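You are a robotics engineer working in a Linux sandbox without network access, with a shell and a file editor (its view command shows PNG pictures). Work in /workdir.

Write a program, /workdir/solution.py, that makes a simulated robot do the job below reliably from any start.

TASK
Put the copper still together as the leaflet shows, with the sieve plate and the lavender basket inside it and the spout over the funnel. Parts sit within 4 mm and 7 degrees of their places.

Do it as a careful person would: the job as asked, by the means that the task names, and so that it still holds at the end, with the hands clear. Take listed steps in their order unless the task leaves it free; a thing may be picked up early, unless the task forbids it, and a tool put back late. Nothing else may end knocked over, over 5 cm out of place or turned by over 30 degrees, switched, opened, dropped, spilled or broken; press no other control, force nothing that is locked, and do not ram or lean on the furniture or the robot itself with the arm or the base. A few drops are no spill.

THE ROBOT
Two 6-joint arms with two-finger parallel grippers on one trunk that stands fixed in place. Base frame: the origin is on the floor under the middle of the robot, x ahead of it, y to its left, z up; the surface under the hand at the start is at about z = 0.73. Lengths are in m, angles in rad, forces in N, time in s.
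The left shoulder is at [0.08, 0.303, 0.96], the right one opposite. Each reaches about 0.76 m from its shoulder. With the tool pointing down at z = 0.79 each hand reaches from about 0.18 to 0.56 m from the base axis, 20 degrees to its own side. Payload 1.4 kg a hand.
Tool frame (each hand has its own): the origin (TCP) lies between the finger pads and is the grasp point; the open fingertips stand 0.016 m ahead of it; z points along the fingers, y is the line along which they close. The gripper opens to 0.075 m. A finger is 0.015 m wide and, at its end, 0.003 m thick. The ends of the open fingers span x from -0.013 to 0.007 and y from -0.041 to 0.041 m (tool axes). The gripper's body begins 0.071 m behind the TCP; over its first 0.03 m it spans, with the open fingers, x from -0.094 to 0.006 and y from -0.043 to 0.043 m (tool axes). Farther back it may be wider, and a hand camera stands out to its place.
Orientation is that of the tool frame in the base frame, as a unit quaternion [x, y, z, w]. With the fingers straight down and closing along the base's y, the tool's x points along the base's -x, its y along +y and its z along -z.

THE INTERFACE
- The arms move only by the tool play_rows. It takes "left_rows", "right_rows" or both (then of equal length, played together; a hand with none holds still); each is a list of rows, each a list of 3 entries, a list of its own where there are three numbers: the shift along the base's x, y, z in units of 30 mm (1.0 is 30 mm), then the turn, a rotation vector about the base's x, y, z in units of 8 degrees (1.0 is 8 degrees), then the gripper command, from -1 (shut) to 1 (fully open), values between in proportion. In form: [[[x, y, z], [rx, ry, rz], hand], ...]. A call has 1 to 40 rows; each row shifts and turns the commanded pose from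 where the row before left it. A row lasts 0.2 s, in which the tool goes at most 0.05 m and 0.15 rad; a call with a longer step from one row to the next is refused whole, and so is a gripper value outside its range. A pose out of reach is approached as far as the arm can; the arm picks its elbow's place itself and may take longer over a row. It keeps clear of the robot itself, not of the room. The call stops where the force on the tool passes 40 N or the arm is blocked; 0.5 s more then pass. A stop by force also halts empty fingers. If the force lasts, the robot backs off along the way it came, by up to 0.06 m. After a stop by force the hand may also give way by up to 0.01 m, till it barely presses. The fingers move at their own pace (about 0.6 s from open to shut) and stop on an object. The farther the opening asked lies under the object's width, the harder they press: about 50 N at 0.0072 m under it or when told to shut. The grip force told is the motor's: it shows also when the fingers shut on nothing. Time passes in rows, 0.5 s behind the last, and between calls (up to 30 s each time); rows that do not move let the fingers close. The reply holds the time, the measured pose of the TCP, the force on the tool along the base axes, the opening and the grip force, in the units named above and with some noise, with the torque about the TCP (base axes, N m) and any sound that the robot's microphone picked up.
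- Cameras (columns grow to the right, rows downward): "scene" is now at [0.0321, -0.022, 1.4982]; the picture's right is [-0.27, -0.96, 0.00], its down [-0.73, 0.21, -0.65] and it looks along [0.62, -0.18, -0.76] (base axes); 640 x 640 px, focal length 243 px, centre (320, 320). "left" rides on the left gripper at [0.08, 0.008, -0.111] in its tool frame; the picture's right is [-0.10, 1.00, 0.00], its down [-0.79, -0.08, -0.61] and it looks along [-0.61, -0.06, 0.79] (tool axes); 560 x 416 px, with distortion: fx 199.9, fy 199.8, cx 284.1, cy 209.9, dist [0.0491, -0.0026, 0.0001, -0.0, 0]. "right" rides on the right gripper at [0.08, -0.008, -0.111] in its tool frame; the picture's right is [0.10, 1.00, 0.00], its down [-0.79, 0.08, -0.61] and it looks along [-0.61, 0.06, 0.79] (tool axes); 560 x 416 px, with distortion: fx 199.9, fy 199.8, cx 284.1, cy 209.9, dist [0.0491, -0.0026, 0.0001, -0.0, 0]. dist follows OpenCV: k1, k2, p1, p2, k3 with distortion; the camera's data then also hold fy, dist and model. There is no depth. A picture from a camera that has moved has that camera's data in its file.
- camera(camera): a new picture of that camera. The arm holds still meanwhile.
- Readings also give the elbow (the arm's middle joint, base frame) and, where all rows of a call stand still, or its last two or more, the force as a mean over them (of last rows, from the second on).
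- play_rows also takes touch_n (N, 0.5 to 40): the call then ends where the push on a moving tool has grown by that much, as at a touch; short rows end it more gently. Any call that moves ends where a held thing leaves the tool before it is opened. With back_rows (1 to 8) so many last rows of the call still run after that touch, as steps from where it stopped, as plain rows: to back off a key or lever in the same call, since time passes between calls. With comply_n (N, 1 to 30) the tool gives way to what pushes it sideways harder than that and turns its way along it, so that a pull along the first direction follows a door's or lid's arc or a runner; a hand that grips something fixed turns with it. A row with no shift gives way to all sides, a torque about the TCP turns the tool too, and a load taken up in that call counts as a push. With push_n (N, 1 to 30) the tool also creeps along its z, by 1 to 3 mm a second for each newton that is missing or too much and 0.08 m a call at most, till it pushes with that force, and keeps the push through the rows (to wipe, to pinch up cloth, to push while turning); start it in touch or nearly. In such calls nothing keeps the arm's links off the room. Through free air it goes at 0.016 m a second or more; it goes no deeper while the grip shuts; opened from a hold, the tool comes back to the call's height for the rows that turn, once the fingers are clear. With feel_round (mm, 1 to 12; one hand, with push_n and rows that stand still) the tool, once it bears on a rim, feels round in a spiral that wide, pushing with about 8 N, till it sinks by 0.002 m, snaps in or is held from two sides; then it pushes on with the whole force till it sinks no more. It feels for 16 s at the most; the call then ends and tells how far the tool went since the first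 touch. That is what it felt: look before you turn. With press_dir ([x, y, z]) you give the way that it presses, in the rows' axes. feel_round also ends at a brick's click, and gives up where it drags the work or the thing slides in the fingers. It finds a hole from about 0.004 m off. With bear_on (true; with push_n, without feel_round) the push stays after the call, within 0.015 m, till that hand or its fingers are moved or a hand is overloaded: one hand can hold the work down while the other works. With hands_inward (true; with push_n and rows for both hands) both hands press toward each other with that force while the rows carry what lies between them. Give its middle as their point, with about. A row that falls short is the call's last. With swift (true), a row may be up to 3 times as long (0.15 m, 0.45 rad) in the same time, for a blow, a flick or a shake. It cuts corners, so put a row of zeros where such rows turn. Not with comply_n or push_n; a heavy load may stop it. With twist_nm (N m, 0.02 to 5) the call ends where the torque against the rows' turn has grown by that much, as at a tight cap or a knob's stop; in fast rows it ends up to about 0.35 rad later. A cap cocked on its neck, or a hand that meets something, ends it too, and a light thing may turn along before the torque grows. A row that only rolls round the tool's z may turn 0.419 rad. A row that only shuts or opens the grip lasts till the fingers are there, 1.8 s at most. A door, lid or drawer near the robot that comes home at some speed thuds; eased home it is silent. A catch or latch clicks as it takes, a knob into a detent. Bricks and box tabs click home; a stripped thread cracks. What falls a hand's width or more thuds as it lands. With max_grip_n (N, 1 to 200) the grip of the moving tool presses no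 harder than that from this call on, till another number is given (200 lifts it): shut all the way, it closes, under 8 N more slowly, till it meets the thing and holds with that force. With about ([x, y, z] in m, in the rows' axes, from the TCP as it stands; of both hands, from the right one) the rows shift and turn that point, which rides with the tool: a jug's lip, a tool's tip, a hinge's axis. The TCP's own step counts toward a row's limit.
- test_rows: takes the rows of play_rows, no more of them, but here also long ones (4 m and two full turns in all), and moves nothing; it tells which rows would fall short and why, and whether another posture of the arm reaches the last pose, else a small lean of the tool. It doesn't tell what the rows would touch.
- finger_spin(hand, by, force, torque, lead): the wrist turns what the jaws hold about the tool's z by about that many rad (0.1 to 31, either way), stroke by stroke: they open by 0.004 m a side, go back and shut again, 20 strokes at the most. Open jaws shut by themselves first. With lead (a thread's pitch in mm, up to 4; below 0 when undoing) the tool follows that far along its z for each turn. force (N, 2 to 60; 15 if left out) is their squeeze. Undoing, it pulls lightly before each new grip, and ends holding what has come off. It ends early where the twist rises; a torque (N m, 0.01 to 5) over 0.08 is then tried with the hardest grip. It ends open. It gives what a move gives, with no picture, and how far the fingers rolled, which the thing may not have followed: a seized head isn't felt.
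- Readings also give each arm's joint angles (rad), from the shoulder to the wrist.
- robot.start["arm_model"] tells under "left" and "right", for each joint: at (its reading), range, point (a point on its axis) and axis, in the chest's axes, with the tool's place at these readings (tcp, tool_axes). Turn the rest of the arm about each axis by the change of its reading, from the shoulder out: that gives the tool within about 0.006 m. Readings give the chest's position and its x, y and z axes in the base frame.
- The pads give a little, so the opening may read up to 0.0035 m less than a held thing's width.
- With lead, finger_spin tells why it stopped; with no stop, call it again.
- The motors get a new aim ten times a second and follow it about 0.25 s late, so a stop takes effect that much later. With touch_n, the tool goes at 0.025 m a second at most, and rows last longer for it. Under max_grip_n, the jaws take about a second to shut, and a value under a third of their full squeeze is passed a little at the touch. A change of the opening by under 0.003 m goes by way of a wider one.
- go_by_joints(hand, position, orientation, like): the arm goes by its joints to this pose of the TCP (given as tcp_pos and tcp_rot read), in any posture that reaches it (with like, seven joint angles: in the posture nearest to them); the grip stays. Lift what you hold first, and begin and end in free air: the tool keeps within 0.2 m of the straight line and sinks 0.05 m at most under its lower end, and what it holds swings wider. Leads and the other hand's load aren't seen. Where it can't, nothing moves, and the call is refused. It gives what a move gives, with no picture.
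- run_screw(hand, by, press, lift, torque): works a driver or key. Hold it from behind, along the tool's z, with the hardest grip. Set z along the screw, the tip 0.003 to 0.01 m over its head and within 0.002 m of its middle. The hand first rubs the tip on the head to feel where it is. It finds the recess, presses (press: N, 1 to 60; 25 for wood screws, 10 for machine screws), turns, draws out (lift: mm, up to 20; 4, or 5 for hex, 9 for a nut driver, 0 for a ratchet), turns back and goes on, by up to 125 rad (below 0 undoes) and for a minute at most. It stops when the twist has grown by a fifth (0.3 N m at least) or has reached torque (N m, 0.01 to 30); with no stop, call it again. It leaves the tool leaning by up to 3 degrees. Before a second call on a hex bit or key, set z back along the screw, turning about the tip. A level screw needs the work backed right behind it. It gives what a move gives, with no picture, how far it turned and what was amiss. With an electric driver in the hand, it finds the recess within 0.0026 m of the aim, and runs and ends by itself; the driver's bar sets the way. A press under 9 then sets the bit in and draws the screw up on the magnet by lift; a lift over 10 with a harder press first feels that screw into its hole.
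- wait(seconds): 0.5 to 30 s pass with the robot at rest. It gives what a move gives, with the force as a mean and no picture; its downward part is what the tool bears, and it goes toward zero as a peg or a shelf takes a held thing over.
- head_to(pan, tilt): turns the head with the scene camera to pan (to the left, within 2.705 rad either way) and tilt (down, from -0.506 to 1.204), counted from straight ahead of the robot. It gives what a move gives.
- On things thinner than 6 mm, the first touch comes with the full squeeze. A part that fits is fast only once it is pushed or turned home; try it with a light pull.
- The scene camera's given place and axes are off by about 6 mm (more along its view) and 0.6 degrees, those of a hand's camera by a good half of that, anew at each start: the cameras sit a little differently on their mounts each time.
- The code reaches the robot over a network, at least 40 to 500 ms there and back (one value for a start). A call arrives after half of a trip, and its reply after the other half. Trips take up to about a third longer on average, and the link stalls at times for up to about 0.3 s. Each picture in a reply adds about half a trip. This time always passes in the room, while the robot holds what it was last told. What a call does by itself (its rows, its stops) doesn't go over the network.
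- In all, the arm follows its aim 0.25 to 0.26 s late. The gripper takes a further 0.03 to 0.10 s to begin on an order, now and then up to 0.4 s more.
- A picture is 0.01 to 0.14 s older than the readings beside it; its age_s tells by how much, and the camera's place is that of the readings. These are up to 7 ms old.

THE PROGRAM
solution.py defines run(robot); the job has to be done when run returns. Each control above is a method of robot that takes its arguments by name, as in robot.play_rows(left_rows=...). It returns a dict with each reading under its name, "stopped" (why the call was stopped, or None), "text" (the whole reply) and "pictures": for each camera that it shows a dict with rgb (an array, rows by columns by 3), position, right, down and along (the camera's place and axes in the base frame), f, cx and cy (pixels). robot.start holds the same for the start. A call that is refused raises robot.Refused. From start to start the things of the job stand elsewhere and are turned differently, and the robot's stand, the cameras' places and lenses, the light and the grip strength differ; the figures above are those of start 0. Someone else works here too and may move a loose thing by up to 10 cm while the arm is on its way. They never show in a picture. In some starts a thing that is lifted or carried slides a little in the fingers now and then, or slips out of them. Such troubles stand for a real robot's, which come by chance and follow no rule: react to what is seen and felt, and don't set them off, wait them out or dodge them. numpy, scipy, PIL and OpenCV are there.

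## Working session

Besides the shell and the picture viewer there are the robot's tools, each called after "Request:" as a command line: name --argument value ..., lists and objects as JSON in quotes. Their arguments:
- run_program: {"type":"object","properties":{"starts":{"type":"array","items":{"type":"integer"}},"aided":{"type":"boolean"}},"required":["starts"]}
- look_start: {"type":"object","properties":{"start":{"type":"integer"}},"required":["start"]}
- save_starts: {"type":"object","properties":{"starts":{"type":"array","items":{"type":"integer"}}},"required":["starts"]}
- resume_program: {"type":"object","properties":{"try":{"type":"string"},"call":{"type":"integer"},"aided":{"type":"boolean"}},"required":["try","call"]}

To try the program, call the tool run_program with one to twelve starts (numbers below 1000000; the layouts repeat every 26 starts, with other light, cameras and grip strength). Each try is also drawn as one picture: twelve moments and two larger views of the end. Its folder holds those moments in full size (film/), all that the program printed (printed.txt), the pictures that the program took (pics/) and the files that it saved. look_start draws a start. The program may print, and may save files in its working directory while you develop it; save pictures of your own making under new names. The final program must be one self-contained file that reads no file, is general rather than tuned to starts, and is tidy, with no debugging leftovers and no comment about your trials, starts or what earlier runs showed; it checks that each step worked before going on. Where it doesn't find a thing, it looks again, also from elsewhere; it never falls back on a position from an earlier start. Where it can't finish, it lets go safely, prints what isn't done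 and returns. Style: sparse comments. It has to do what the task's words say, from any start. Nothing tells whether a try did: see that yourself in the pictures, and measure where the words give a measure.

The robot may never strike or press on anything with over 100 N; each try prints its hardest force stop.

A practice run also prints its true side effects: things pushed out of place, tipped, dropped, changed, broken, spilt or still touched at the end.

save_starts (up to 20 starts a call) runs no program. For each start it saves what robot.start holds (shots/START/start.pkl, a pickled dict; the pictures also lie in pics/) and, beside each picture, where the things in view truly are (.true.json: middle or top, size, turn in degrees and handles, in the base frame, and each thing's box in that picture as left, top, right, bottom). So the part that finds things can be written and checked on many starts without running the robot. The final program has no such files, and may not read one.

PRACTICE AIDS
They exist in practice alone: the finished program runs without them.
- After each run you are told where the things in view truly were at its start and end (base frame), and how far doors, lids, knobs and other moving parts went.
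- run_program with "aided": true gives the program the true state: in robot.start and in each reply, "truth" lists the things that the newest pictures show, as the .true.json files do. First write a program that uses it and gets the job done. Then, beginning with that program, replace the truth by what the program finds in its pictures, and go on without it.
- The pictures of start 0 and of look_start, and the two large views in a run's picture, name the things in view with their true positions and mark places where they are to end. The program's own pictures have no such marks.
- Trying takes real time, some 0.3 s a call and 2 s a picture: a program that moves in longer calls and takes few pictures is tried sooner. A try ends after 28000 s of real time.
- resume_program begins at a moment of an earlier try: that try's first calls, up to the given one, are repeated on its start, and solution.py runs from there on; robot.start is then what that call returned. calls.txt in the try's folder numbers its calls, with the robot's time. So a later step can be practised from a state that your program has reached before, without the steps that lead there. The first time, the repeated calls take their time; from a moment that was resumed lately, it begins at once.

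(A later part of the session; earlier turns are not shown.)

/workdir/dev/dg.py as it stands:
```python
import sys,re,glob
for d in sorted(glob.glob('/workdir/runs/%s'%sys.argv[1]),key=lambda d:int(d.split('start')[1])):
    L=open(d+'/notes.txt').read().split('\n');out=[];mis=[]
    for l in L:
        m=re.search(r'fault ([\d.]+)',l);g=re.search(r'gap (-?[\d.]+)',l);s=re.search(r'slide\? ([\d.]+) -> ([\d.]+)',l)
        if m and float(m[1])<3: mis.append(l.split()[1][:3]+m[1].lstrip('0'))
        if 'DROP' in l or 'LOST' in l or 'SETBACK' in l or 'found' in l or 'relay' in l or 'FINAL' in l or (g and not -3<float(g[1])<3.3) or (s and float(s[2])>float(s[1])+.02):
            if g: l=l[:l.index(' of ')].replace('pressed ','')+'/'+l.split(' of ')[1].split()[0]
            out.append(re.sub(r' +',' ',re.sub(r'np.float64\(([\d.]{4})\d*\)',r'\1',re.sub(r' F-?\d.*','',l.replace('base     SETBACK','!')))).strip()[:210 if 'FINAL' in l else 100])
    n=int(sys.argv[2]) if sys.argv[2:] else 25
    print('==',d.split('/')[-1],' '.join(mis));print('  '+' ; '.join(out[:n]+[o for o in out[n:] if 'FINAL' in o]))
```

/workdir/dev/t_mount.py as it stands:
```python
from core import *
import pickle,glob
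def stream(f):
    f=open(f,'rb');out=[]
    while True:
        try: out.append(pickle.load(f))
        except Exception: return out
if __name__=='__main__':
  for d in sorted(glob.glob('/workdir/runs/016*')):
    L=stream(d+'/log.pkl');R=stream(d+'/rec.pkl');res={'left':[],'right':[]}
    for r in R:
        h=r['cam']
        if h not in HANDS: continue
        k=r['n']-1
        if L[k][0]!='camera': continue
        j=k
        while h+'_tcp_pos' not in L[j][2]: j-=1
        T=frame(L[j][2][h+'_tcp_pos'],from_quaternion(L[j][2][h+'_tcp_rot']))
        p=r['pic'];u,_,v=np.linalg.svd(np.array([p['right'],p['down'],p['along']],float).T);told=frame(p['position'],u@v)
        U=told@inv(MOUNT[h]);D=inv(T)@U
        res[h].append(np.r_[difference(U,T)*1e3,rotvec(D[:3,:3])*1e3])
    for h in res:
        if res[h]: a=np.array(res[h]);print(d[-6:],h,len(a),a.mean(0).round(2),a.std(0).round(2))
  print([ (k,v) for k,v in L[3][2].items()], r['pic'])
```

Request:
run_program --starts '[59,60,61,62,63,64,65,66,67,68,69,70]' --aided true

```text
start 59: the program ran to its end; ended at 1233 s after 534 calls; force stops 0; side effects: none; picture: runs/029_start59/film.png
truly, at the start (base frame, m): still base middle [0.532, -0.161, 0.741], turned -84.0 degrees; spirit burner middle [0.469, 0.234, 0.758], turned 89.0 degrees; stove ring middle [0.394, 0.292, 0.76], turned 83.0 degrees; copper boiler middle [0.575, 0.197, 0.773], turned -96.0 degrees; sieve plate middle [0.341, -0.012, 0.743], turned -131.0 degrees; copper column middle [0.603, 0.333, 0.756], turned 17.0 degrees; lavender basket middle [0.382, 0.203, 0.761], turned 111.0 degrees; onion helmet middle [0.564, 0.094, 0.766], turned -96.0 degrees; square pillar middle [0.37, -0.37, 0.773], turned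 -89.0 degrees; blue receiving flask middle [0.357, -0.232, 0.754], turned 94.0 degrees; porcelain funnel middle [0.418, -0.225, 0.745], turned -61.0 degrees; cooling bucket middle [0.446, -0.553, 0.768], turned 120.0 degrees; cooling coil middle [0.335, -0.567, 0.769], turned -3.0 degrees; swan neck middle [0.589, -0.435, 0.782], turned -89.0 degrees; thermometer middle [0.645, -0.265, 0.745], turned 179.0 degrees; cooler board middle [0.477, -0.438, 0.766], turned -89.0 degrees
truly, at the end (base frame, m): still base middle [0.532, -0.161, 0.741], turned -84.0 degrees; stove ring middle [0.523, -0.077, 0.77], turned -35.0 degrees; copper boiler middle [0.524, -0.077, 0.823], turned -117.0 degrees; sieve plate middle [0.525, -0.077, 0.855], turned -147.0 degrees; copper column middle [0.728, 0.216, 0.751], turned 85.0 degrees; lavender basket middle [0.382, 0.203, 0.761], turned 111.0 degrees; onion helmet middle [0.564, 0.094, 0.766], turned -96.0 degrees; square pillar middle [0.536, -0.196, 0.773], turned -84.0 degrees; porcelain funnel middle [0.545, -0.258, 0.791], turned -4.0 degrees; cooling bucket middle [0.538, -0.214, 0.837], turned -85.0 degrees; cooling coil middle [0.536, -0.195, 0.855], turned 55.0 degrees; swan neck middle [0.588, -0.434, 0.782], turned -89.0 degrees; thermometer middle [0.645, -0.265, 0.745], turned 179.0 degrees; cooler board middle [0.477, -0.438, 0.766], turned -89.0 degrees; boiler board middle [0.478, 0.155, 0.736], turned -96.0 degrees
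Setback: the funnel is not where it was
Setback: the left arm was stopped: stopped in row 12 (left hand): the held thing left the tool; the commanded pose is now the measured one
Setback: the column slipped out of the fingers
Setback: no way to take the column
Setback: no way to take the column
Setback: no way to take the column
Setback: no way to take the column
Setback: no way to take the column
Setback: no way to take the column
Setback: no way to take the column
Setback: no way to take the column
Setback: no way to take the column
Setback: no way to take the column
Setback: no way to take the column
Not done, these are not in place: column, basket, helmet, swan, thermometer
calls 534 real 1449 cpu 201 mem 379

start 60: the program ran to its end; ended at 1029 s after 356 calls; force stops 0; side effects: none; picture: runs/029_start60/film.png
truly, at the start (base frame, m): still base middle [0.541, -0.326, 0.741], turned 76.0 degrees; spirit burner middle [0.41, -0.039, 0.758], turned -66.0 degrees; stove ring middle [0.559, 0.098, 0.754], turned -74.0 degrees; copper boiler middle [0.577, 0.012, 0.773], turned -90.0 degrees; sieve plate middle [0.348, -0.024, 0.755], turned 99.0 degrees; copper column middle [0.715, 0.044, 0.756], turned 95.0 degrees; lavender basket middle [0.44, 0.094, 0.749], turned 76.0 degrees; onion helmet middle [0.354, -0.192, 0.758], turned -74.0 degrees; square pillar middle [0.38, -0.54, 0.773], turned -90.0 degrees; blue receiving flask middle [0.388, -0.297, 0.754], turned -38.0 degrees; porcelain funnel middle [0.324, -0.481, 0.745], turned 27.0 degrees; cooling bucket middle [0.459, -0.645, 0.781], turned -173.0 degrees; cooling coil middle [0.36, -0.408, 0.769], turned -157.0 degrees; swan neck middle [0.597, -0.609, 0.782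], turned -90.0 degrees; thermometer middle [0.483, -0.726, 0.745], turned -60.0 degrees; boiler board middle [0.485, -0.04, 0.736], turned -90.0 degrees
truly, at the end (base frame, m): still base middle [0.541, -0.326, 0.741], turned 76.0 degrees; spirit burner middle [0.41, -0.039, 0.758], turned -66.0 degrees; stove ring middle [0.559, 0.098, 0.754], turned -74.0 degrees; copper boiler middle [0.577, 0.012, 0.773], turned -90.0 degrees; sieve plate middle [0.348, -0.024, 0.755], turned 99.0 degrees; copper column middle [0.715, 0.044, 0.756], turned 95.0 degrees; lavender basket middle [0.44, 0.094, 0.749], turned 76.0 degrees; onion helmet middle [0.354, -0.192, 0.758], turned -74.0 degrees; square pillar middle [0.38, -0.54, 0.773], turned -90.0 degrees; blue receiving flask middle [0.565, -0.232, 0.764], turned -29.0 degrees; porcelain funnel middle [0.324, -0.481, 0.745], turned 27.0 degrees; cooling bucket middle [0.459, -0.645, 0.781], turned -173.0 degrees; cooling coil middle [0.36, -0.408, 0.769], turned -157.0 degrees; swan neck middle [0.597, -0.609, 0.782], turned -90.0 degrees; thermometer middle [0.483, -0.726, 0.745], turned -60.0 degrees
Setback: not found: coil
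Setback: not found: coil
Setback: not found: coil
Setback: not found: coil
Setback: not found: coil
Setback: not found: coil
Setback: not found: coil
Setback: not found: coil
Setback: not found: coil
Setback: not found: coil
Setback: not found: coil
Setback: not found: coil
Setback: not found: coil
Not done, these are not in place: pillar, burner, funnel, stove, bucket, boiler, coil, sieve, column, basket, helmet, swan, thermometer
calls 356 real 1430 cpu 248 mem 348

start 61: the program ran to its end; ended at 1677 s after 811 calls; force stops 0; side effects: none; picture: runs/029_start61/film.png
truly, at the start (base frame, m): still base middle [0.388, -0.035, 0.741], turned -27.0 degrees; spirit burner middle [0.314, 0.401, 0.742], turned -160.0 degrees; stove ring middle [0.349, 0.231, 0.766], turned -85.0 degrees; copper boiler middle [0.477, 0.312, 0.773], turned -90.0 degrees; sieve plate middle [0.52, 0.149, 0.751], turned 155.0 degrees; copper column middle [0.517, 0.402, 0.756], turned 73.0 degrees; lavender basket middle [0.489, 0.228, 0.761], turned 114.0 degrees; onion helmet middle [0.44, 0.139, 0.76], turned -37.0 degrees; square pillar middle [0.28, -0.24, 0.773], turned -90.0 degrees; blue receiving flask middle [0.366, -0.224, 0.77], turned -87.0 degrees; porcelain funnel middle [0.353, -0.458, 0.745], turned -39.0 degrees; cooling bucket middle [0.289, -0.335, 0.781], turned -7.0 degrees; cooling coil middle [0.417, -0.341, 0.785], turned 12.0 degrees; swan neck middle [0.497, -0.31, 0.782], turned -90.0 degrees; thermometer middle [0.46, -0.433, 0.745], turned 16.0 degrees; cooler board middle [0.385, -0.31, 0.766], turned -90.0 degrees
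truly, at the end (base frame, m): still base middle [0.388, -0.035, 0.741], turned -27.0 degrees; spirit burner middle [0.313, 0.003, 0.762], turned 114.0 degrees; stove ring middle [0.312, 0.003, 0.77], turned -119.0 degrees; copper boiler middle [0.312, 0.002, 0.823], turned -140.0 degrees; copper column middle [0.312, 0.002, 0.876], turned 2.0 degrees; onion helmet middle [0.311, 0.002, 0.922], turned -50.0 degrees; square pillar middle [0.42, -0.05, 0.773], turned -26.0 degrees; blue receiving flask middle [0.475, -0.078, 0.764], turned -74.0 degrees; porcelain funnel middle [0.475, -0.077, 0.791], turned 18.0 degrees; cooling bucket middle [0.436, -0.058, 0.837], turned -26.0 degrees; cooling coil middle [0.42, -0.049, 0.855], turned 54.0 degrees; swan neck middle [0.365, -0.023, 0.93], turned -25.0 degrees; thermometer middle [0.31, 0.003, 0.977], turned 154.0 degrees; boiler board middle [0.385, 0.26, 0.736], turned -90.0 degrees; cooler board middle [0.385, -0.31, 0.766], turned -90.0 degrees
Setback: the burner is not where it was
Setback: the burner is not where it was
Setback: the burner is not where it was
Setback: the burner is not where it was
Setback: the burner has slid in the fingers
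Setback: the stove is not where it was
The still is assembled.
calls 811 real 2353 cpu 566 mem 354

start 62: the program ran to its end; ended at 1289 s after 617 calls; force stops 0; side effects: none; picture: runs/029_start62/film.png
truly, at the start (base frame, m): still base middle [0.465, -0.275, 0.741], turned -90.0 degrees; spirit burner middle [0.344, -0.133, 0.746], turned 70.0 degrees; stove ring middle [0.421, 0.157, 0.754], turned 60.0 degrees; copper boiler middle [0.635, 0.164, 0.765], turned -67.0 degrees; sieve plate middle [0.387, 0.013, 0.755], turned 139.0 degrees; copper column middle [0.312, -0.23, 0.756], turned -10.0 degrees; lavender basket middle [0.337, 0.148, 0.749], turned 30.0 degrees; onion helmet middle [0.527, -0.042, 0.766], turned -90.0 degrees; square pillar middle [0.33, -0.49, 0.773], turned -90.0 degrees; blue receiving flask middle [0.34, -0.594, 0.77], turned 175.0 degrees; porcelain funnel middle [0.594, -0.488, 0.745], turned -170.0 degrees; cooling bucket middle [0.342, -0.355, 0.765], turned 115.0 degrees; cooling coil middle [0.587, -0.29, 0.769], turned -111.0 degrees; swan neck middle [0.547, -0.56, 0.782], turned -90.0 degrees; thermometer middle [0.476, -0.454, 0.745], turned 145.0 degrees; boiler board middle [0.435, 0.01, 0.736], turned -90.0 degrees
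truly, at the end (base frame, m): still base middle [0.465, -0.275, 0.741], turned -90.0 degrees; spirit burner middle [0.466, -0.19, 0.762], turned 12.0 degrees; stove ring middle [0.466, -0.191, 0.77], turned 33.0 degrees; copper boiler middle [0.466, -0.191, 0.823], turned -105.0 degrees; copper column middle [0.465, -0.191, 0.876], turned -9.0 degrees; onion helmet middle [0.464, -0.191, 0.922], turned -100.0 degrees; square pillar middle [0.465, -0.31, 0.773], turned -90.0 degrees; blue receiving flask middle [0.465, -0.373, 0.764], turned -149.0 degrees; porcelain funnel middle [0.465, -0.373, 0.791], turned -12.0 degrees; cooling bucket middle [0.466, -0.329, 0.837], turned -90.0 degrees; cooling coil middle [0.467, -0.311, 0.855], turned -157.0 degrees; swan neck middle [0.466, -0.25, 0.93], turned -88.0 degrees; thermometer middle [0.464, -0.191, 0.977], turned -153.0 degrees; cooler board middle [0.435, -0.56, 0.766], turned -90.0 degrees; boiler board middle [0.435, 0.01, 0.736], turned -90.0 degrees
Setback: the burner is not where it was
The still is assembled.
calls 617 real 1497 cpu 167 mem 355

start 63: the program ran to its end; ended at 1565 s after 752 calls; force stops 0; side effects: none; picture: runs/029_start63/film.png
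truly, at the start (base frame, m): still base middle [0.422, 0.018, 0.741], turned 76.0 degrees; spirit burner middle [0.27, 0.181, 0.746], turned -169.0 degrees; stove ring middle [0.231, 0.263, 0.766], turned -133.0 degrees; copper boiler middle [0.427, 0.362, 0.773], turned -90.0 degrees; sieve plate middle [0.222, 0.014, 0.743], turned -29.0 degrees; copper column middle [0.325, 0.452, 0.756], turned -102.0 degrees; lavender basket middle [0.485, 0.441, 0.749], turned -165.0 degrees; onion helmet middle [0.197, 0.125, 0.758], turned 152.0 degrees; square pillar middle [0.246, -0.192, 0.773], turned -92.0 degrees; blue receiving flask middle [0.21, -0.353, 0.77], turned 97.0 degrees; porcelain funnel middle [0.182, -0.261, 0.745], turned 92.0 degrees; cooling bucket middle [0.363, -0.329, 0.781], turned -177.0 degrees; cooling coil middle [0.306, -0.242, 0.785], turned 134.0 degrees; swan neck middle [0.46, -0.27, 0.782], turned -92.0 degrees; thermometer middle [0.201, -0.103, 0.745], turned 121.0 degrees; boiler board middle [0.335, 0.31, 0.736], turned -90.0 degrees
truly, at the end (base frame, m): still base middle [0.422, 0.018, 0.741], turned 76.0 degrees; spirit burner middle [0.401, -0.065, 0.762], turned -34.0 degrees; stove ring middle [0.402, -0.065, 0.77], turned -88.0 degrees; copper boiler middle [0.401, -0.065, 0.823], turned -150.0 degrees; copper column middle [0.402, -0.065, 0.876], turned 174.0 degrees; onion helmet middle [0.402, -0.064, 0.922], turned 13.0 degrees; square pillar middle [0.431, 0.052, 0.773], turned -104.0 degrees; blue receiving flask middle [0.448, 0.113, 0.764], turned -120.0 degrees; porcelain funnel middle [0.448, 0.114, 0.791], turned -119.0 degrees; cooling bucket middle [0.436, 0.069, 0.837], turned 76.0 degrees; cooling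 coil middle [0.431, 0.053, 0.855], turned -147.0 degrees; swan neck middle [0.417, -0.007, 0.93], turned 76.0 degrees; thermometer middle [0.402, -0.065, 0.977], turned -146.0 degrees; boiler board middle [0.335, 0.31, 0.736], turned -90.0 degrees; cooler board middle [0.348, -0.266, 0.766], turned -92.0 degrees
The still is assembled.
calls 752 real 1781 cpu 237 mem 377

start 64: the program ran to its end; ended at 1385 s after 637 calls; force stops 0; side effects: none; picture: runs/029_start64/film.png
truly, at the start (base frame, m): still base middle [0.517, -0.292, 0.741], turned -94.0 degrees; spirit burner middle [0.363, 0.065, 0.758], turned -2.0 degrees; stove ring middle [0.516, 0.13, 0.761], turned -5.0 degrees; copper boiler middle [0.416, 0.162, 0.765], turned -77.0 degrees; sieve plate middle [0.338, -0.065, 0.755], turned -34.0 degrees; copper column middle [0.305, 0.165, 0.756], turned -150.0 degrees; lavender basket middle [0.52, 0.053, 0.759], turned 89.0 degrees; onion helmet middle [0.343, -0.217, 0.758], turned 117.0 degrees; square pillar middle [0.33, -0.49, 0.773], turned -90.0 degrees; blue receiving flask middle [0.292, -0.315, 0.754], turned 16.0 degrees; porcelain funnel middle [0.604, -0.658, 0.745], turned 82.0 degrees; cooling bucket middle [0.474, -0.718, 0.751], turned 20.0 degrees; cooling coil middle [0.353, -0.419, 0.769], turned -113.0 degrees; swan neck middle [0.547, -0.56, 0.782], turned -90.0 degrees; thermometer middle [0.277, -0.421, 0.745], turned 47.0 degrees; cooler board middle [0.435, -0.56, 0.766], turned -90.0 degrees
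truly, at the end (base frame, m): still base middle [0.517, -0.292, 0.741], turned -94.0 degrees; spirit burner middle [0.524, -0.208, 0.762], turned 122.0 degrees; stove ring middle [0.523, -0.207, 0.77], turned -52.0 degrees; copper boiler middle [0.338, 0.143, 0.765], turned -123.0 degrees; sieve plate middle [0.338, -0.065, 0.755], turned -34.0 degrees; copper column middle [0.286, 0.17, 0.756], turned -149.0 degrees; lavender basket middle [0.52, 0.053, 0.759], turned 89.0 degrees; onion helmet middle [0.343, -0.217, 0.758], turned 117.0 degrees; square pillar middle [0.515, -0.327, 0.773], turned -95.0 degrees; blue receiving flask middle [0.51, -0.39, 0.764], turned 87.0 degrees; porcelain funnel middle [0.512, -0.389, 0.791], turned 116.0 degrees; cooling bucket middle [0.513, -0.345, 0.837], turned -95.0 degrees; cooling coil middle [0.353, -0.419, 0.769], turned -113.0 degrees; swan neck middle [0.547, -0.56, 0.782], turned -90.0 degrees; thermometer middle [0.277, -0.421, 0.745], turned 47.0 degrees; cooler board middle [0.435, -0.56, 0.766], turned -90.0 degrees
Setback: the right arm was stopped: stopped in row 8 (right hand): the held thing left the tool; the commanded pose is now the measured one
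Setback: the boiler slipped out of the fingers
Setback: the boiler was not properly in the fingers
Setback: the boiler was not properly in the fingers
Setback: the boiler was not properly in the fingers
Setback: the boiler was not properly in the fingers
Setback: the boiler was not properly in the fingers
Setback: the boiler was not properly in the fingers
Setback: the boiler was not properly in the fingers
Setback: the boiler was not properly in the fingers
Setback: the boiler was not properly in the fingers
Setback: the boiler was not properly in the fingers
Setback: the boiler was not properly in the fingers
Not done, these are not in place: boiler, coil, sieve, column, basket, helmet, swan, thermometer
calls 637 real 1699 cpu 261 mem 354

start 65: the program ran to its end; ended at 2179 s after 1195 calls; force stops 0; side effects: none; picture: runs/029_start65/film.png
truly, at the start (base frame, m): still base middle [0.45, -0.02, 0.741], turned 162.0 degrees; spirit burner middle [0.387, 0.263, 0.758], turned 173.0 degrees; stove ring middle [0.404, 0.475, 0.754], turned 55.0 degrees; copper boiler middle [0.527, 0.362, 0.773], turned -90.0 degrees; sieve plate middle [0.567, 0.14, 0.743], turned -66.0 degrees; copper column middle [0.299, 0.156, 0.756], turned 98.0 degrees; lavender basket middle [0.482, 0.161, 0.749], turned -128.0 degrees; onion helmet middle [0.512, 0.472, 0.758], turned -175.0 degrees; square pillar middle [0.33, -0.19, 0.773], turned -90.0 degrees; blue receiving flask middle [0.626, -0.238, 0.747], turned -95.0 degrees; porcelain funnel middle [0.33, -0.25, 0.749], turned -90.0 degrees; cooling bucket middle [0.483, -0.423, 0.751], turned 22.0 degrees; cooling coil middle [0.483, -0.192, 0.785], turned 153.0 degrees; swan neck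 middle [0.547, -0.26, 0.782], turned -90.0 degrees; thermometer middle [0.341, -0.385, 0.745], turned 7.0 degrees; boiler board middle [0.435, 0.31, 0.736], turned -90.0 degrees
truly, at the end (base frame, m): still base middle [0.451, -0.02, 0.741], turned 162.0 degrees; stove ring middle [0.532, -0.048, 0.77], turned -9.0 degrees; copper boiler middle [0.533, -0.048, 0.823], turned -135.0 degrees; copper column middle [0.532, -0.048, 0.876], turned 66.0 degrees; onion helmet middle [0.531, -0.048, 0.922], turned 136.0 degrees; square pillar middle [0.418, -0.009, 0.773], turned -108.0 degrees; blue receiving flask middle [0.359, 0.011, 0.764], turned -54.0 degrees; porcelain funnel middle [0.36, 0.011, 0.791], turned -124.0 degrees; cooling bucket middle [0.401, -0.003, 0.837], turned 162.0 degrees; cooling coil middle [0.418, -0.008, 0.855], turned 180.0 degrees; swan neck middle [0.476, -0.028, 0.93], turned 160.0 degrees; thermometer middle [0.533, -0.048, 0.977], turned 109.0 degrees; boiler board middle [0.435, 0.31, 0.736], turned -90.0 degrees; cooler board middle [0.435, -0.26, 0.766], turned -90.0 degrees
Setback: the burner is not where it was
The still is assembled.
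calls 1195 real 2933 cpu 914 mem 1398

start 66: the program ran to its end; ended at 1391 s after 715 calls; force stops 0; side effects: none; picture: runs/029_start66/film.png
truly, at the start (base frame, m): still base middle [0.312, 0.033, 0.741], turned 56.0 degrees; spirit burner middle [0.316, 0.334, 0.758], turned 4.0 degrees; stove ring middle [0.291, 0.41, 0.766], turned 94.0 degrees; copper boiler middle [0.587, 0.422, 0.765], turned -170.0 degrees; sieve plate middle [0.387, 0.366, 0.754], turned -145.0 degrees; copper column middle [0.306, 0.262, 0.764], turned -89.0 degrees; lavender basket middle [0.423, 0.262, 0.761], turned -108.0 degrees; onion helmet middle [0.188, 0.432, 0.76], turned -95.0 degrees; square pillar middle [0.25, -0.185, 0.773], turned -90.0 degrees; blue receiving flask middle [0.494, -0.055, 0.754], turned 36.0 degrees; porcelain funnel middle [0.319, -0.41, 0.745], turned -68.0 degrees; cooling bucket middle [0.35, -0.224, 0.781], turned -163.0 degrees; cooling coil middle [0.373, -0.42, 0.755], turned 178.0 degrees; swan neck middle [0.467, -0.257, 0.782], turned -90.0 degrees; thermometer middle [0.204, -0.2, 0.745], turned -124.0 degrees; cooler board middle [0.355, -0.256, 0.766], turned -90.0 degrees
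truly, at the end (base frame, m): still base middle [0.312, 0.033, 0.741], turned 56.0 degrees; spirit burner middle [0.263, -0.037, 0.762], turned -90.0 degrees; stove ring middle [0.264, -0.038, 0.77], turned 11.0 degrees; copper boiler middle [0.264, -0.038, 0.823], turned 117.0 degrees; copper column middle [0.264, -0.038, 0.876], turned -131.0 degrees; onion helmet middle [0.263, -0.038, 0.922], turned -24.0 degrees; porcelain funnel middle [0.366, 0.115, 0.791], turned -43.0 degrees; cooling bucket middle [0.341, 0.077, 0.837], turned 57.0 degrees; cooling coil middle [0.331, 0.062, 0.855], turned -35.0 degrees; swan neck middle [0.296, 0.012, 0.93], turned 55.0 degrees; thermometer middle [0.262, -0.037, 0.977], turned 32.0 degrees; boiler board middle [0.31, 0.314, 0.736], turned -89.0 degrees; cooler board middle [0.355, -0.256, 0.766], turned -90.0 degrees
The still is assembled.
calls 715 real 1650 cpu 218 mem 375

start 67: the program ran to its end; ended at 1292 s after 648 calls; force stops 0; side effects: none; picture: runs/029_start67/film.png
truly, at the start (base frame, m): still base middle [0.403, -0.028, 0.741], turned -92.0 degrees; spirit burner middle [0.328, 0.279, 0.758], turned 80.0 degrees; stove ring middle [0.395, 0.39, 0.754], turned 89.0 degrees; copper boiler middle [0.477, 0.312, 0.773], turned -90.0 degrees; sieve plate middle [0.32, 0.38, 0.743], turned -91.0 degrees; copper column middle [0.283, 0.112, 0.756], turned -131.0 degrees; lavender basket middle [0.394, 0.275, 0.761], turned -77.0 degrees; onion helmet middle [0.477, 0.208, 0.766], turned -90.0 degrees; square pillar middle [0.311, -0.26, 0.773], turned -87.0 degrees; blue receiving flask middle [0.471, -0.465, 0.747], turned -173.0 degrees; porcelain funnel middle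 [0.255, -0.33, 0.741], turned -139.0 degrees; cooling bucket middle [0.352, -0.477, 0.765], turned -131.0 degrees; cooling coil middle [0.535, -0.141, 0.769], turned 82.0 degrees; swan neck middle [0.531, -0.318, 0.782], turned -87.0 degrees; thermometer middle [0.288, -0.103, 0.745], turned 33.0 degrees; cooler board middle [0.419, -0.325, 0.766], turned -87.0 degrees
truly, at the end (base frame, m): still base middle [0.403, -0.028, 0.741], turned -92.0 degrees; spirit burner middle [0.407, 0.056, 0.762], turned 78.0 degrees; stove ring middle [0.407, 0.057, 0.77], turned 27.0 degrees; copper boiler middle [0.407, 0.056, 0.823], turned -126.0 degrees; copper column middle [0.407, 0.057, 0.876], turned -118.0 degrees; onion helmet middle [0.406, 0.056, 0.922], turned -118.0 degrees; square pillar middle [0.402, -0.063, 0.773], turned -92.0 degrees; blue receiving flask middle [0.401, -0.124, 0.764], turned -141.0 degrees; porcelain funnel middle [0.401, -0.123, 0.791], turned 106.0 degrees; cooling bucket middle [0.402, -0.081, 0.837], turned -92.0 degrees; cooling coil middle [0.403, -0.062, 0.855], turned 103.0 degrees; swan neck middle [0.405, -0.002, 0.93], turned -92.0 degrees; thermometer middle [0.406, 0.058, 0.978], turned 56.0 degrees; boiler board middle [0.385, 0.26, 0.736], turned -90.0 degrees; cooler board middle [0.419, -0.325, 0.766], turned -87.0 degrees
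Setback: the seat of the thermometer has moved
The still is assembled.
calls 648 real 1597 cpu 203 mem 392

start 68: the program ran to its end; ended at 1232 s after 613 calls; force stops 0; side effects: none; picture: runs/029_start68/film.png
truly, at the start (base frame, m): still base middle [0.376, -0.025, 0.741], turned -95.0 degrees; spirit burner middle [0.412, 0.226, 0.758], turned -32.0 degrees; stove ring middle [0.51, 0.328, 0.766], turned -149.0 degrees; copper boiler middle [0.659, 0.395, 0.765], turned -146.0 degrees; sieve plate middle [0.408, 0.299, 0.755], turned -92.0 degrees; copper column middle [0.371, 0.448, 0.756], turned -77.0 degrees; lavender basket middle [0.579, 0.234, 0.761], turned 21.0 degrees; onion helmet middle [0.526, 0.081, 0.758], turned -8.0 degrees; square pillar middle [0.33, -0.24, 0.773], turned -90.0 degrees; blue receiving flask middle [0.505, -0.402, 0.77], turned 16.0 degrees; porcelain funnel middle [0.446, -0.458, 0.745], turned 161.0 degrees; cooling bucket middle [0.466, -0.254, 0.781], turned -65.0 degrees; cooling coil middle [0.59, -0.054, 0.769], turned -170.0 degrees; swan neck middle [0.547, -0.31, 0.782], turned -90.0 degrees; thermometer middle [0.33, -0.365, 0.748], turned -90.0 degrees; cooler board middle [0.435, -0.31, 0.766], turned -90.0 degrees
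truly, at the end (base frame, m): still base middle [0.377, -0.025, 0.741], turned -95.0 degrees; spirit burner middle [0.384, 0.059, 0.762], turned -37.0 degrees; stove ring middle [0.386, 0.059, 0.77], turned 174.0 degrees; copper boiler middle [0.386, 0.059, 0.823], turned 161.0 degrees; copper column middle [0.385, 0.058, 0.876], turned -140.0 degrees; onion helmet middle [0.385, 0.059, 0.922], turned -14.0 degrees; square pillar middle [0.373, -0.06, 0.773], turned -95.0 degrees; blue receiving flask middle [0.368, -0.121, 0.764], turned 64.0 degrees; porcelain funnel middle [0.368, -0.122, 0.791], turned -158.0 degrees; cooling bucket middle [0.372, -0.079, 0.837], turned -95.0 degrees; cooling coil middle [0.375, -0.061, 0.855], turned -162.0 degrees; swan neck middle [0.38, 0.0, 0.93], turned -94.0 degrees; thermometer middle [0.384, 0.06, 0.977], turned -73.0 degrees; boiler board middle [0.438, 0.267, 0.736], turned -89.0 degrees; cooler board middle [0.435, -0.31, 0.766], turned -90.0 degrees
Setback: the left arm was stopped: stopped in row 5 (left hand): the held thing left the tool; the commanded pose is now the measured one
Setback: the column slipped out of the fingers
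The still is assembled.
calls 613 real 1566 cpu 172 mem 355

start 69: the program ran to its end; ended at 1200 s after 638 calls; force stops 0; side effects: none; picture: runs/029_start69/film.png
truly, at the start (base frame, m): still base middle [0.479, -0.04, 0.741], turned 1.0 degrees; spirit burner middle [0.508, 0.105, 0.746], turned -103.0 degrees; stove ring middle [0.463, 0.41, 0.754], turned -108.0 degrees; copper boiler middle [0.653, 0.411, 0.765], turned -103.0 degrees; sieve plate middle [0.481, 0.166, 0.755], turned -122.0 degrees; copper column middle [0.326, 0.115, 0.756], turned -155.0 degrees; lavender basket middle [0.3, 0.277, 0.744], turned 55.0 degrees; onion helmet middle [0.581, 0.077, 0.758], turned 169.0 degrees; square pillar middle [0.38, -0.24, 0.773], turned -90.0 degrees; blue receiving flask middle [0.353, -0.451, 0.754], turned 161.0 degrees; porcelain funnel middle [0.623, -0.154, 0.745], turned 166.0 degrees; cooling bucket middle [0.457, -0.273, 0.781], turned 115.0 degrees; cooling coil middle [0.455, -0.448, 0.769], turned 88.0 degrees; swan neck middle [0.597, -0.31, 0.782], turned -90.0 degrees; thermometer middle [0.403, -0.16, 0.745], turned -136.0 degrees; boiler board middle [0.485, 0.26, 0.736], turned -90.0 degrees
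truly, at the end (base frame, m): still base middle [0.48, -0.04, 0.741], turned 1.0 degrees; spirit burner middle [0.394, -0.043, 0.762], turned 56.0 degrees; stove ring middle [0.395, -0.043, 0.77], turned -167.0 degrees; copper boiler middle [0.396, -0.043, 0.823], turned -170.0 degrees; copper column middle [0.396, -0.044, 0.876], turned -177.0 degrees; onion helmet middle [0.396, -0.042, 0.922], turned 151.0 degrees; square pillar middle [0.515, -0.04, 0.773], turned -88.0 degrees; blue receiving flask middle [0.577, -0.038, 0.764], turned -130.0 degrees; porcelain funnel middle [0.578, -0.037, 0.791], turned -170.0 degrees; cooling bucket middle [0.533, -0.039, 0.837], turned 2.0 degrees; cooling coil middle [0.516, -0.039, 0.855], turned 127.0 degrees; swan neck middle [0.455, -0.04, 0.93], turned 1.0 degrees; thermometer middle [0.395, -0.042, 0.978], turned -111.0 degrees; boiler board middle [0.485, 0.26, 0.736], turned -90.0 degrees; cooler board middle [0.485, -0.31, 0.766], turned -90.0 degrees
The still is assembled.
calls 638 real 1583 cpu 190 mem 362

start 70: the program ran to its end; ended at 1110 s after 595 calls; force stops 0; side effects: none; picture: runs/029_start70/film.png
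truly, at the start (base frame, m): still base middle [0.483, -0.204, 0.741], turned -87.0 degrees; spirit burner middle [0.467, 0.005, 0.757], turned -166.0 degrees; stove ring middle [0.533, 0.212, 0.754], turned -142.0 degrees; copper boiler middle [0.577, 0.112, 0.773], turned -90.0 degrees; sieve plate middle [0.48, 0.129, 0.755], turned 146.0 degrees; copper column middle [0.685, -0.129, 0.756], turned -67.0 degrees; lavender basket middle [0.489, 0.064, 0.761], turned 24.0 degrees; onion helmet middle [0.326, -0.204, 0.758], turned -94.0 degrees; square pillar middle [0.38, -0.44, 0.773], turned -90.0 degrees; blue receiving flask middle [0.632, -0.361, 0.754], turned 90.0 degrees; porcelain funnel middle [0.325, -0.323, 0.745], turned 118.0 degrees; cooling bucket middle [0.478, -0.658, 0.77], turned -128.0 degrees; cooling coil middle [0.487, -0.422, 0.785], turned -99.0 degrees; swan neck middle [0.597, -0.51, 0.782], turned -90.0 degrees; thermometer middle [0.33, -0.515, 0.745], turned -120.0 degrees; cooler board middle [0.485, -0.51, 0.766], turned -90.0 degrees
truly, at the end (base frame, m): still base middle [0.483, -0.204, 0.741], turned -87.0 degrees; spirit burner middle [0.48, -0.12, 0.762], turned 37.0 degrees; stove ring middle [0.479, -0.12, 0.77], turned -171.0 degrees; copper boiler middle [0.48, -0.12, 0.823], turned -123.0 degrees; copper column middle [0.48, -0.119, 0.876], turned -61.0 degrees; onion helmet middle [0.48, -0.119, 0.922], turned -86.0 degrees; square pillar middle [0.485, -0.239, 0.773], turned -87.0 degrees; blue receiving flask middle [0.489, -0.301, 0.764], turned 107.0 degrees; porcelain funnel middle [0.489, -0.3, 0.791], turned 112.0 degrees; cooling bucket middle [0.487, -0.257, 0.837], turned -87.0 degrees; cooling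 coil middle [0.487, -0.238, 0.855], turned -84.0 degrees; swan neck middle [0.483, -0.178, 0.93], turned -87.0 degrees; thermometer middle [0.48, -0.118, 0.978], turned -95.0 degrees; cooler board middle [0.485, -0.51, 0.766], turned -90.0 degrees
The still is assembled.
calls 595 real 1457 cpu 158 mem 347
```

```bash
cd /workdir; python dev/dg.py '029*' 14 | cut -c1-1100
```

```text
== 029_start59 fla.26 pil.17 bur.29 fun.53 sto.32 buc.42 boi.29 coi.28 sie.33
  105 pillar slide? 0.54 -> 0.61 [ 0.6 0.1 -1.3 -0. -0.2 -0.1] ; 112 burner plan left c20.8 lean 10 10 relay t0 ; 181 ! the funnel is not where it was ; 187 funnel LOST ; 193 funnel found {} ; 214 funnel found {'funnel': [0.68, 0.66, 0.5]} ; 463 ! the left arm was stopped: stopped in row 12 (left hand): the held thing left the tool; the com ; 464 ! the column slipped out of the fingers ; 473 column found {} ; 493 column found {'column': [0.54, 0.53, 0.5]} ; 493 ! no way to take the column ; 497 ! no way to take the column ; 501 ! no way to take the column ; 505 ! no way to take the column ; 999 FINAL fl1.9 pi0.4 bu0.5 fu2.9 st0.5 bu0.5 bo1.0 co1.7 si2.0 co378.3t90z-125 ba339.8z-132 he234.7z-156 sw338.4y-5z-148 th323.6z-233
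== 029_start60 fla.19
  35 coil found {} ; 35 ! not found: coil ; 55 coil found {} ; 55 ! not found: coil ; 58 funnel LOST ; 61 funnel found {'funnel': [0.43, 0.48, 0.47]} ; 81 coil found {} ; 81 ! not found: coil ; 101 coil found {} ; 101 ! not found: coil ; 107 thermometer LOST ; 113 coil found {'thermometer': [0.52, 0.53, 0.53]} ; 134 coil found {} ; 134 ! not found: coil ; 999 FINAL fl0.5 pi300.3y14 bu385.6z-4 fu349.3z-46 st508.2z-16 bu386.9y111z-56 bo427.2z-50 co237.7z-84 si433.1z-100 co506.9z-120 ba528.9z-144 he318.5z-164 sw304.3y-166z-148 th395.6z-233
== 029_start61 fla.25 pil.43 bur.28 fun.30 sto.17 buc.16 boi.47 coi.43 sie.61 col.40 bas.21 hel.24 swa.16 coi.60 the.33 fun.36 the.37
  82 pillar slide? 0.50 -> 0.58 [ 1.3 2.7 -3.6 2.1 -0.8 0. ] ; 99 pillar slide? 0.50 -> 0.54 [ 0.4 1. -1.6 0.1 -0. -0. ] ; 105 burner plan left c22.1 lean 14 30 relay t90 ; 118 ! the burner is not where it was ; 123 burner plan left c22.6 lean 16 30 relay t90 ; 136 ! the burner is not where it was ; 141 burner plan left c24.2 lean 23 30 relay t90 ; 154 ! the burner is not where it was ; 159 burner plan left c24.0 lean 24 30 relay t90 ; 174 ! the burner is not where it was ; 179 burner plan left c24.7 lean 31 30 relay t90 ; 196 burner slide? 0.44 -> 0.51 [ -0.9 0.2 -4.1 27.9 -21.5 -7.2] ; 212 burner plan left c25.4 lean 29 20 relay t90 ; 231 burner slide? 0.41 -> 0.50 [ -4.6 2.4 2.9 -21.5 -39.8 -1.4] ; 999 FINAL fl1.2 pi1.2 bu0.9 fu2.1 st0.6 bu1.3 bo1.6 co2.5 si2.7 co1.6 ba1.4 he2.0 sw0.7y2 th2.5
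== 029_start62 fla.25 pil.12 bur.20 fun.15 sto.40 buc.24 boi.47 coi.57 sie.35 col.42 bas.31 hel.30 swa.31 the.36 fun.19 the.44
  115 ! the burner is not where it was ; 121 burner LOST ; 127 burner found {'burner': [0.63, 0.62, 0.56]} ; 298 boiler gap 4.7/6.2 ; 299 boiler slide? 0.50 -> 0.56 [ 0.4 -0.8 -0.1 0.5 0.5 0. ] ; 542 swan gap 7.9/9.0 ; 999 FINAL fl1.0 pi0.0 bu1.0 fu1.0 st1.4 bu1.1 bo1.4 co2.7 si1.4 co1.0 ba1.0 he1.4 sw1.2y2 th1.7
== 029_start63 fla.38 pil.45 bur.23 fun.41 sto.30 buc.33 boi.50 coi.47 sie.33 col1.01 col.87 col.46 bas.66 hel.65 swa.37 the.87 the.97 the.54 fun.50 the.45
  51 funnel found {'funnel': [0.62, 0.63, 0.56]} ; 57 coil LOST ; 63 coil found {'coil': [0.5, 0.5, 0.5]} ; 117 pillar slide? 0.50 -> 0.60 [ 0.4 2.6 -2.4 1.8 -0.3 0. ] ; 141 pillar slide? 0.41 -> 0.50 [ 0.5 1.9 -2.2 2.1 -0.5 -0.1] ; 183 coil plan right c4.4 lean 0 0 relay t0 ; 310 bucket gap 10.0/10.1 ; 999 FINAL fl2.7 pi0.5 bu0.7 fu3.2 st0.8 bu1.4 bo0.7 co1.9 si0.7 co0.8 ba0.8 he0.7 sw1.3 th1.3
== 029_start64 fla.06 pil.39 bur.39 fun.37 sto.18 buc.27
  131 burner gap 3.8/6.1 ; 251 bucket plan right c17.4 lean 41 41 relay t89 ; 282 bucket plan right c10.1 lean 30 60 relay t0 ; 298 bucket slide? 0.44 -> 0.64 [-1.9 -0.1 -5.5 4.9 0.7 -1.9] ; 366 ! the right arm was stopped: stopped in row 8 (right hand): the held thing left the tool; the co ; 367 ! the boiler slipped out of the fingers ; 376 boiler found {} ; 397 boiler found {'boiler': [0.47, 0.47, 0.44]} ; 418 ! the boiler was not properly in the fingers ; 444 ! the boiler was not properly in the fingers ; 466 ! the boiler was not properly in the fingers ; 487 ! the boiler was not properly in the fingers ; 506 ! the boiler was not properly in the fingers ; 526 ! the boiler was not properly in the fingers ; 999 FINAL fl1.3 pi0.4 bu1.3 fu1.8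 st0.2 bu0.5 bo402.4t93z-58 co204.3z-84 si253.8z-100 co457.1z-120 ba292.7t8z-134 he243.7z-164 sw330.1y4z-148 th400.6z-233
== 029_start65 fla.37 pil.97 pil.24 bur.38 fun.36 sto.23 buc.16 boi.40 coi.75 coi.61 sie.71 sie.46 col.35 bas.48 coi.47 hel.77 hel.70 swa.39 coi.41 the.32 fun.29 the.59
  31 flask plan right c17.6 lean 20 20 relay t90 ; 110 pillar slide? 0.48 -> 0.53 [ 7.8 1. -11. 1. -8.3 0.1] ; 136 pillar LOST ; 144 pillar found {'pillar': [0.7, 0.67, 0.5]} ; 188 pillar gap 16.0/12.1 ; 220 burner plan left c16.6 lean 0 0 relay t0 ; 257 ! the burner is not where it was ; 263 burner LOST ; 269 burner found {'burner': [0.51, 0.49, 0.5]} ; 377 bucket plan right c10.6 lean 21 21 relay t90 ; 477 boiler gap 3.3/6.1 ; 746 swan gap 4.1/8.3 ; 766 swan gap 3.4/8.3 ; 767 swan slide? 0.47 -> 0.56 [-23. 10.8 -12.5 7.7 17.7 -1.4] ; 999 FINAL fl1.1 pi0.3 bu1.9 fu1.6 st1.7 bu1.0 bo2.1 co1.9 si2.7 co1.7 ba2.7 he1.9 sw0.9y-2 th2.3
== 029_start66 fla.25 pil.20 bur.32 fun.28 sto.45 buc.31 boi.39 coi.57 sie.51 col.51 bas.29 hel.54 swa.33 the.29 fun.39 the.28
  83 pillar slide? 0.50 -> 0.60 [ 1.8 3.2 -3.7 2.4 -1.4 0. ] ; 104 pillar slide? 0.50 -> 0.55 [ 3.1 4.3 -10.9 5.1 -3.6 0. ] ; 131 pillar LOST ; 143 pillar found {'pillar': [0.67, 0.68, 0.5]} ; 143 pillar plan left c23.9 lean 19 70 relay t0 ; 192 pillar slide? 0.54 -> 0.62 [ 1.2 2.4 -1.5 2. -0.9 0.1] ; 210 pillar slide? 0.55 -> 0.58 [ 0.4 0.7 -1.3 0.4 -0.2 0.1] ; 342 bucket slide? 0.48 -> 0.51 [-0.2 -0. 1.8 -1.3 -1.3 0.1] ; 345 bucket slide? 0.49 -> 0.52 [-0.2 -0. 1.6 -1.2 -1.2 0.1] ; 394 coil plan right c9.8 lean 0 1 relay t91 ; 999 FINAL fl1.6 pi0.6t180 bu1.5 fu1.6 st0.7 bu1.0 bo0.7 co1.6 si1.6 co0.7 ba0.7 he1.6 sw1.8 th2.7
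== 029_start67 fla.32 pil.19 bur.44 fun.35 sto.17 buc.18 boi.28 coi.38 sie.27 col.28 bas.29 hel.40 swa.50 swa.13 the.85 the.62 fun.43 the.33
  31 flask plan right c14.8 lean 1 0 relay t90 ; 535 swan slide? 0.41 -> 0.70 [-5. -7.3 5.9 -4.8 4.4 1.3] ; 558 swan gap 7.0/9.0 ; 602 ! the seat of the thermometer has moved ; 999 FINAL fl1.7 pi0.2 bu1.4 fu2.4 st1.0 bu1.0 bo1.4 co2.2 si1.0 co1.0 ba1.0 he0.9 sw1.3 th1.1
== 029_start68 fla.35 pil.20 bur.17 fun.40 sto.14 buc.21 boi.36 coi.40 sie.41 col.30 bas.43 hel.38 swa.30 the.25 fun.22 the.34
  383 ! the left arm was stopped: stopped in row 5 (left hand): the held thing left the tool; the comm ; 384 ! the column slipped out of the fingers ; 393 column found {'column': [0.52, 0.56, 0.56]} ; 537 swan slide? 0.44 -> 0.69 [-5.3 -7.3 6.4 -4.7 4.8 1.5] ; 999 FINAL fl0.8 pi1.0 bu0.8 fu0.7 st1.7 bu0.8 bo1.7 co2.2 si2.3 co1.8 ba2.3 he0.9 sw1.0 th1.1
== 029_start69 fla.29 pil.32 bur.26 fun.44 sto.19 buc.25 boi.45 coi.49 sie.28 col.40 bas.72 hel.98 hel.98 hel.45 swa.23 the.35 fun.37 the.33
  403 basket plan left c23.9 lean 5 30 relay t90 ; 999 FINAL fl0.3 pi0.6 bu1.8 fu1.7 st1.5 bu0.5 bo1.8 co1.8 si1.5 co2.7 ba2.7 he1.1 sw0.8 th0.5
== 029_start70 fla.24 pil.41 bur.36 fun.35 sto.41 buc.31 boi.34 coi.41 sie.40 col.28 bas.23 hel.48 swa.21 the.40 fun.33 the.35
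  102 burner plan left c16.9 lean 13 30 relay t0 ; 999 FINAL fl0.9 pi0.2 bu1.7 fu1.3 st1.0 bu1.3 bo1.7 co2.8 si2.6 co1.5 ba1.5 he1.5 sw1.5 th1.8
```

```bash
cd /workdir/runs/029_start64; grep -n "slipped" notes.txt; awk '$1>=385 && $1<=470' notes.txt | cut -c1-170 | head -60
```

```text
148:367 base     SETBACK the boiler slipped out of the fingers
397 boiler   found {'boiler': [0.47, 0.47, 0.44]}
399 column   inspect   F-0 1 -0 w75 | colu 0.71/167 boil 0.47/178 | true -54 19 -9 t0 b-t -12.0 0.6 -6.0 t0.8
401 column   inspect   F-1 1 1 w75 | colu 0.73/170 boil 0.47/191 | true -54 19 -9 t0 b-t -13.2 3.3 -2.7 t0.5
401 column   fault -  
401 boiler   plan left c8.0 lean 14 70 True
403 boiler   inspect   F-1 -0 1 w60 | boil 0.53/179 | abs t94 b-t 14.2 -5.1 0.4 t84.8
405 boiler   inspect   F2 -1 1 w60 | boil 0.47/202 | abs t94 b-t 14.6 -5.4 1.2 t84.9
407 boiler   inspect   F0 0 -1 w60 | boil 0.52/183 stov 0.70/54 | abs t94 b-t 14.6 -5.2 1.0 t85.1
407 boiler   fault 127.90
409 boiler   hover     e3.0 2.1 57.2 r0.8 F-2 -0 0 w60 | boil 0.53/198 stov 0.61/81 | abs t94 b-t 14.6 -5.2 1.0 t85.1
414 boiler   at grasp  e-0.1 -0.2 7.0 r0.2 F1 -0 2 w60 | boil 0.57/255 stov 0.63/36 | abs t94 b-t 14.5 -5.1 1.0 t85.2
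417 boiler   shut 0.0 of 42.0 e-0.9 -0.0 -2.9 r0.4
418 base     SETBACK the boiler was not properly in the fingers
421 boiler   inspect   F1 -1 -0 w59 | boil 0.52/178 | abs t94 b-t 14.4 -5.2 0.5 t85.1
423 boiler   inspect   F-0 1 -0 w59 | boil 0.47/202 | abs t94 b-t 14.5 -5.4 1.2 t85.0
425 boiler   inspect   F0 -1 0 w59 | boil 0.51/182 stov 0.72/53 | abs t94 b-t 14.5 -5.2 1.0 t85.3
425 boiler   fault 127.91
425 boiler   plan left c8.3 lean 5 80 True
427 boiler   inspect   F-0 1 -0 w59 | boil 0.55/203 stov 0.68/47 | abs t94 b-t 15.3 -5.4 2.3 t82.6
429 boiler   inspect   F1 0 0 w59 | boil 0.46/206 stov 0.67/65 | abs t94 b-t 15.2 -5.1 1.9 t84.3
429 boiler   fault 127.72
431 boiler   hover     e1.6 1.5 58.2 r7.6 F-0 0 0 w59 | boil 0.56/208 stov 0.66/76 | abs t94 b-t 14.9 -5.2 1.6 t84.6
436 boiler   at grasp  e-0.2 -0.6 6.3 r1.8 F-0 0 0 w59 | boil 0.56/268 stov 0.67/75 | abs t94 b-t 14.7 -5.2 1.4 t84.6
443 boiler   shut 0.0 of 42.0 e-0.1 0.3 0.2 r0.3
444 base     SETBACK the boiler was not properly in the fingers
447 boiler   inspect   F0 -1 -1 w60 | boil 0.58/203 stov 0.69/48 | abs t94 b-t 14.9 -5.3 1.8 t83.3
449 boiler   inspect   F1 -1 1 w60 | boil 0.45/205 stov 0.68/65 | abs t94 b-t 14.8 -5.1 1.4 t84.7
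449 boiler   fault 127.85
449 boiler   plan left c8.3 lean 15 70 True
451 boiler   inspect   F0 0 0 w60 | boil 0.49/179 | abs t94 b-t 14.2 -5.3 0.5 t84.9
453 boiler   inspect   F0 -1 0 w60 | boil 0.47/204 | abs t94 b-t 14.3 -5.4 1.4 t84.7
455 boiler   inspect   F-1 -0 -0 w60 | boil 0.51/178 | abs t94 b-t 14.3 -5.2 1.1 t85.2
455 boiler   fault 127.96
457 boiler   hover     e4.6 0.5 56.2 r0.9 F-1 0 -0 w60 | boil 0.55/200 stov 0.59/61 | abs t94 b-t 14.3 -5.2 1.1 t85.2
462 boiler   at grasp  e0.6 0.3 7.1 r0.3 F1 -0 0 w60 | boil 0.55/255 | abs t94 b-t 14.3 -5.1 1.1 t85.2
465 boiler   shut 0.0 of 42.0 e-1.3 0.1 -2.1 r0.4
466 base     SETBACK the boiler was not properly in the fingers
469 boiler   inspect   F2 0 -1 w60 | boil 0.52/179 | abs t93 b-t 14.1 -4.9 0.6 t85.3
```

```bash
cd /workdir/runs/029_start64; cat ../../dev/z.py | head -30; ls v4[0-2]*; python - <<'E'
import cv2,numpy as np,glob
fs=sorted(glob.glob('v40[3-9]_boiler*'))[:3]+glob.glob('v414*')
ims=[cv2.resize(cv2.imread(f),(840,624)) for f in fs]
cv2.imwrite('/workdir/pics/a.png',np.vstack([np.hstack(ims[:2]),np.hstack(ims[2:4])]))
E
```

```text
"""zoomed raw+overlay crops of recorded views: z.py run name n1 n2 ..."""
from spy import *
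from t_mount import stream
from show import *
import sys,glob,json
def views(run,ns=None):
    d='/workdir/runs/'+run;L=[l[0] for l in stream(d+'/log.pkl')];P=sorted((f for f in glob.glob(d+'/pics/*.png') if '/000_' not in f),key=lambda f:int(f.split('/')[-1].split('_')[0]))
    for r in stream(d+'/rec.pkl'):
        if ns is not None and r['n'] not in ns: continue
        f=P[L[:r['n']].count('camera')-1];pic=dict(r['pic']);pic['rgb']=cv2.imread(f)[...,::-1]
        v=View(r['cam'],pic);v.pose,v.width,v.q,v.white=r['pose'],r['width'],r['q'],r['white']
        v.fixed=[(f"{h}:{s}" if h==v.name else ':',sh,r['tools'][h]@frame(Y*s*v.width[h]/2)) for h in HANDS for s,sh in FINGERS.items()]+[(':',PALM,r['tools'][h]) for h in HANDS]
        v.blockers=[(n,SHAPES[n],T) for n,T in r['things'].items()]+v.fixed
        yield r,v
if __name__=='__main__':
    ims=[];name=sys.argv[2];rad=float(sys.argv[3])*MM
    for r,v in views(sys.argv[1],[int(a) for a in sys.argv[4:]]):
        c=apply(r['things'][name],SHAPES[name].centre*(1,1,.6));p=v.project(c)[0];k=rad*v.f[0]/((c-v.pose[:3,3])@v.pose[:3,2])
        for dots in (0,1):
            im=draw(v,300/(2*k),(p[0]-k,p[1]-k,p[0]+k+1,p[1]+k+1),dots=dots)[:300,:300][::-1,::-1].copy();cv2.putText(im,'%d %s'%(r['n'],r['tag']),(3,15),0,.5,(0,255,255),1);ims.append(im)
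    sheet('/workdir/pics/a.png',ims,4)
v401_column_inspect.jpg
v403_boiler_inspect.jpg
v405_boiler_inspect.jpg
v407_boiler_inspect.jpg
v409_boiler_hover.jpg
v414_boiler_at.jpg
v421_boiler_inspect.jpg
v423_boiler_inspect.jpg
v425_boiler_inspect.jpg
v427_boiler_inspect.jpg
v429_boiler_inspect.jpg
```

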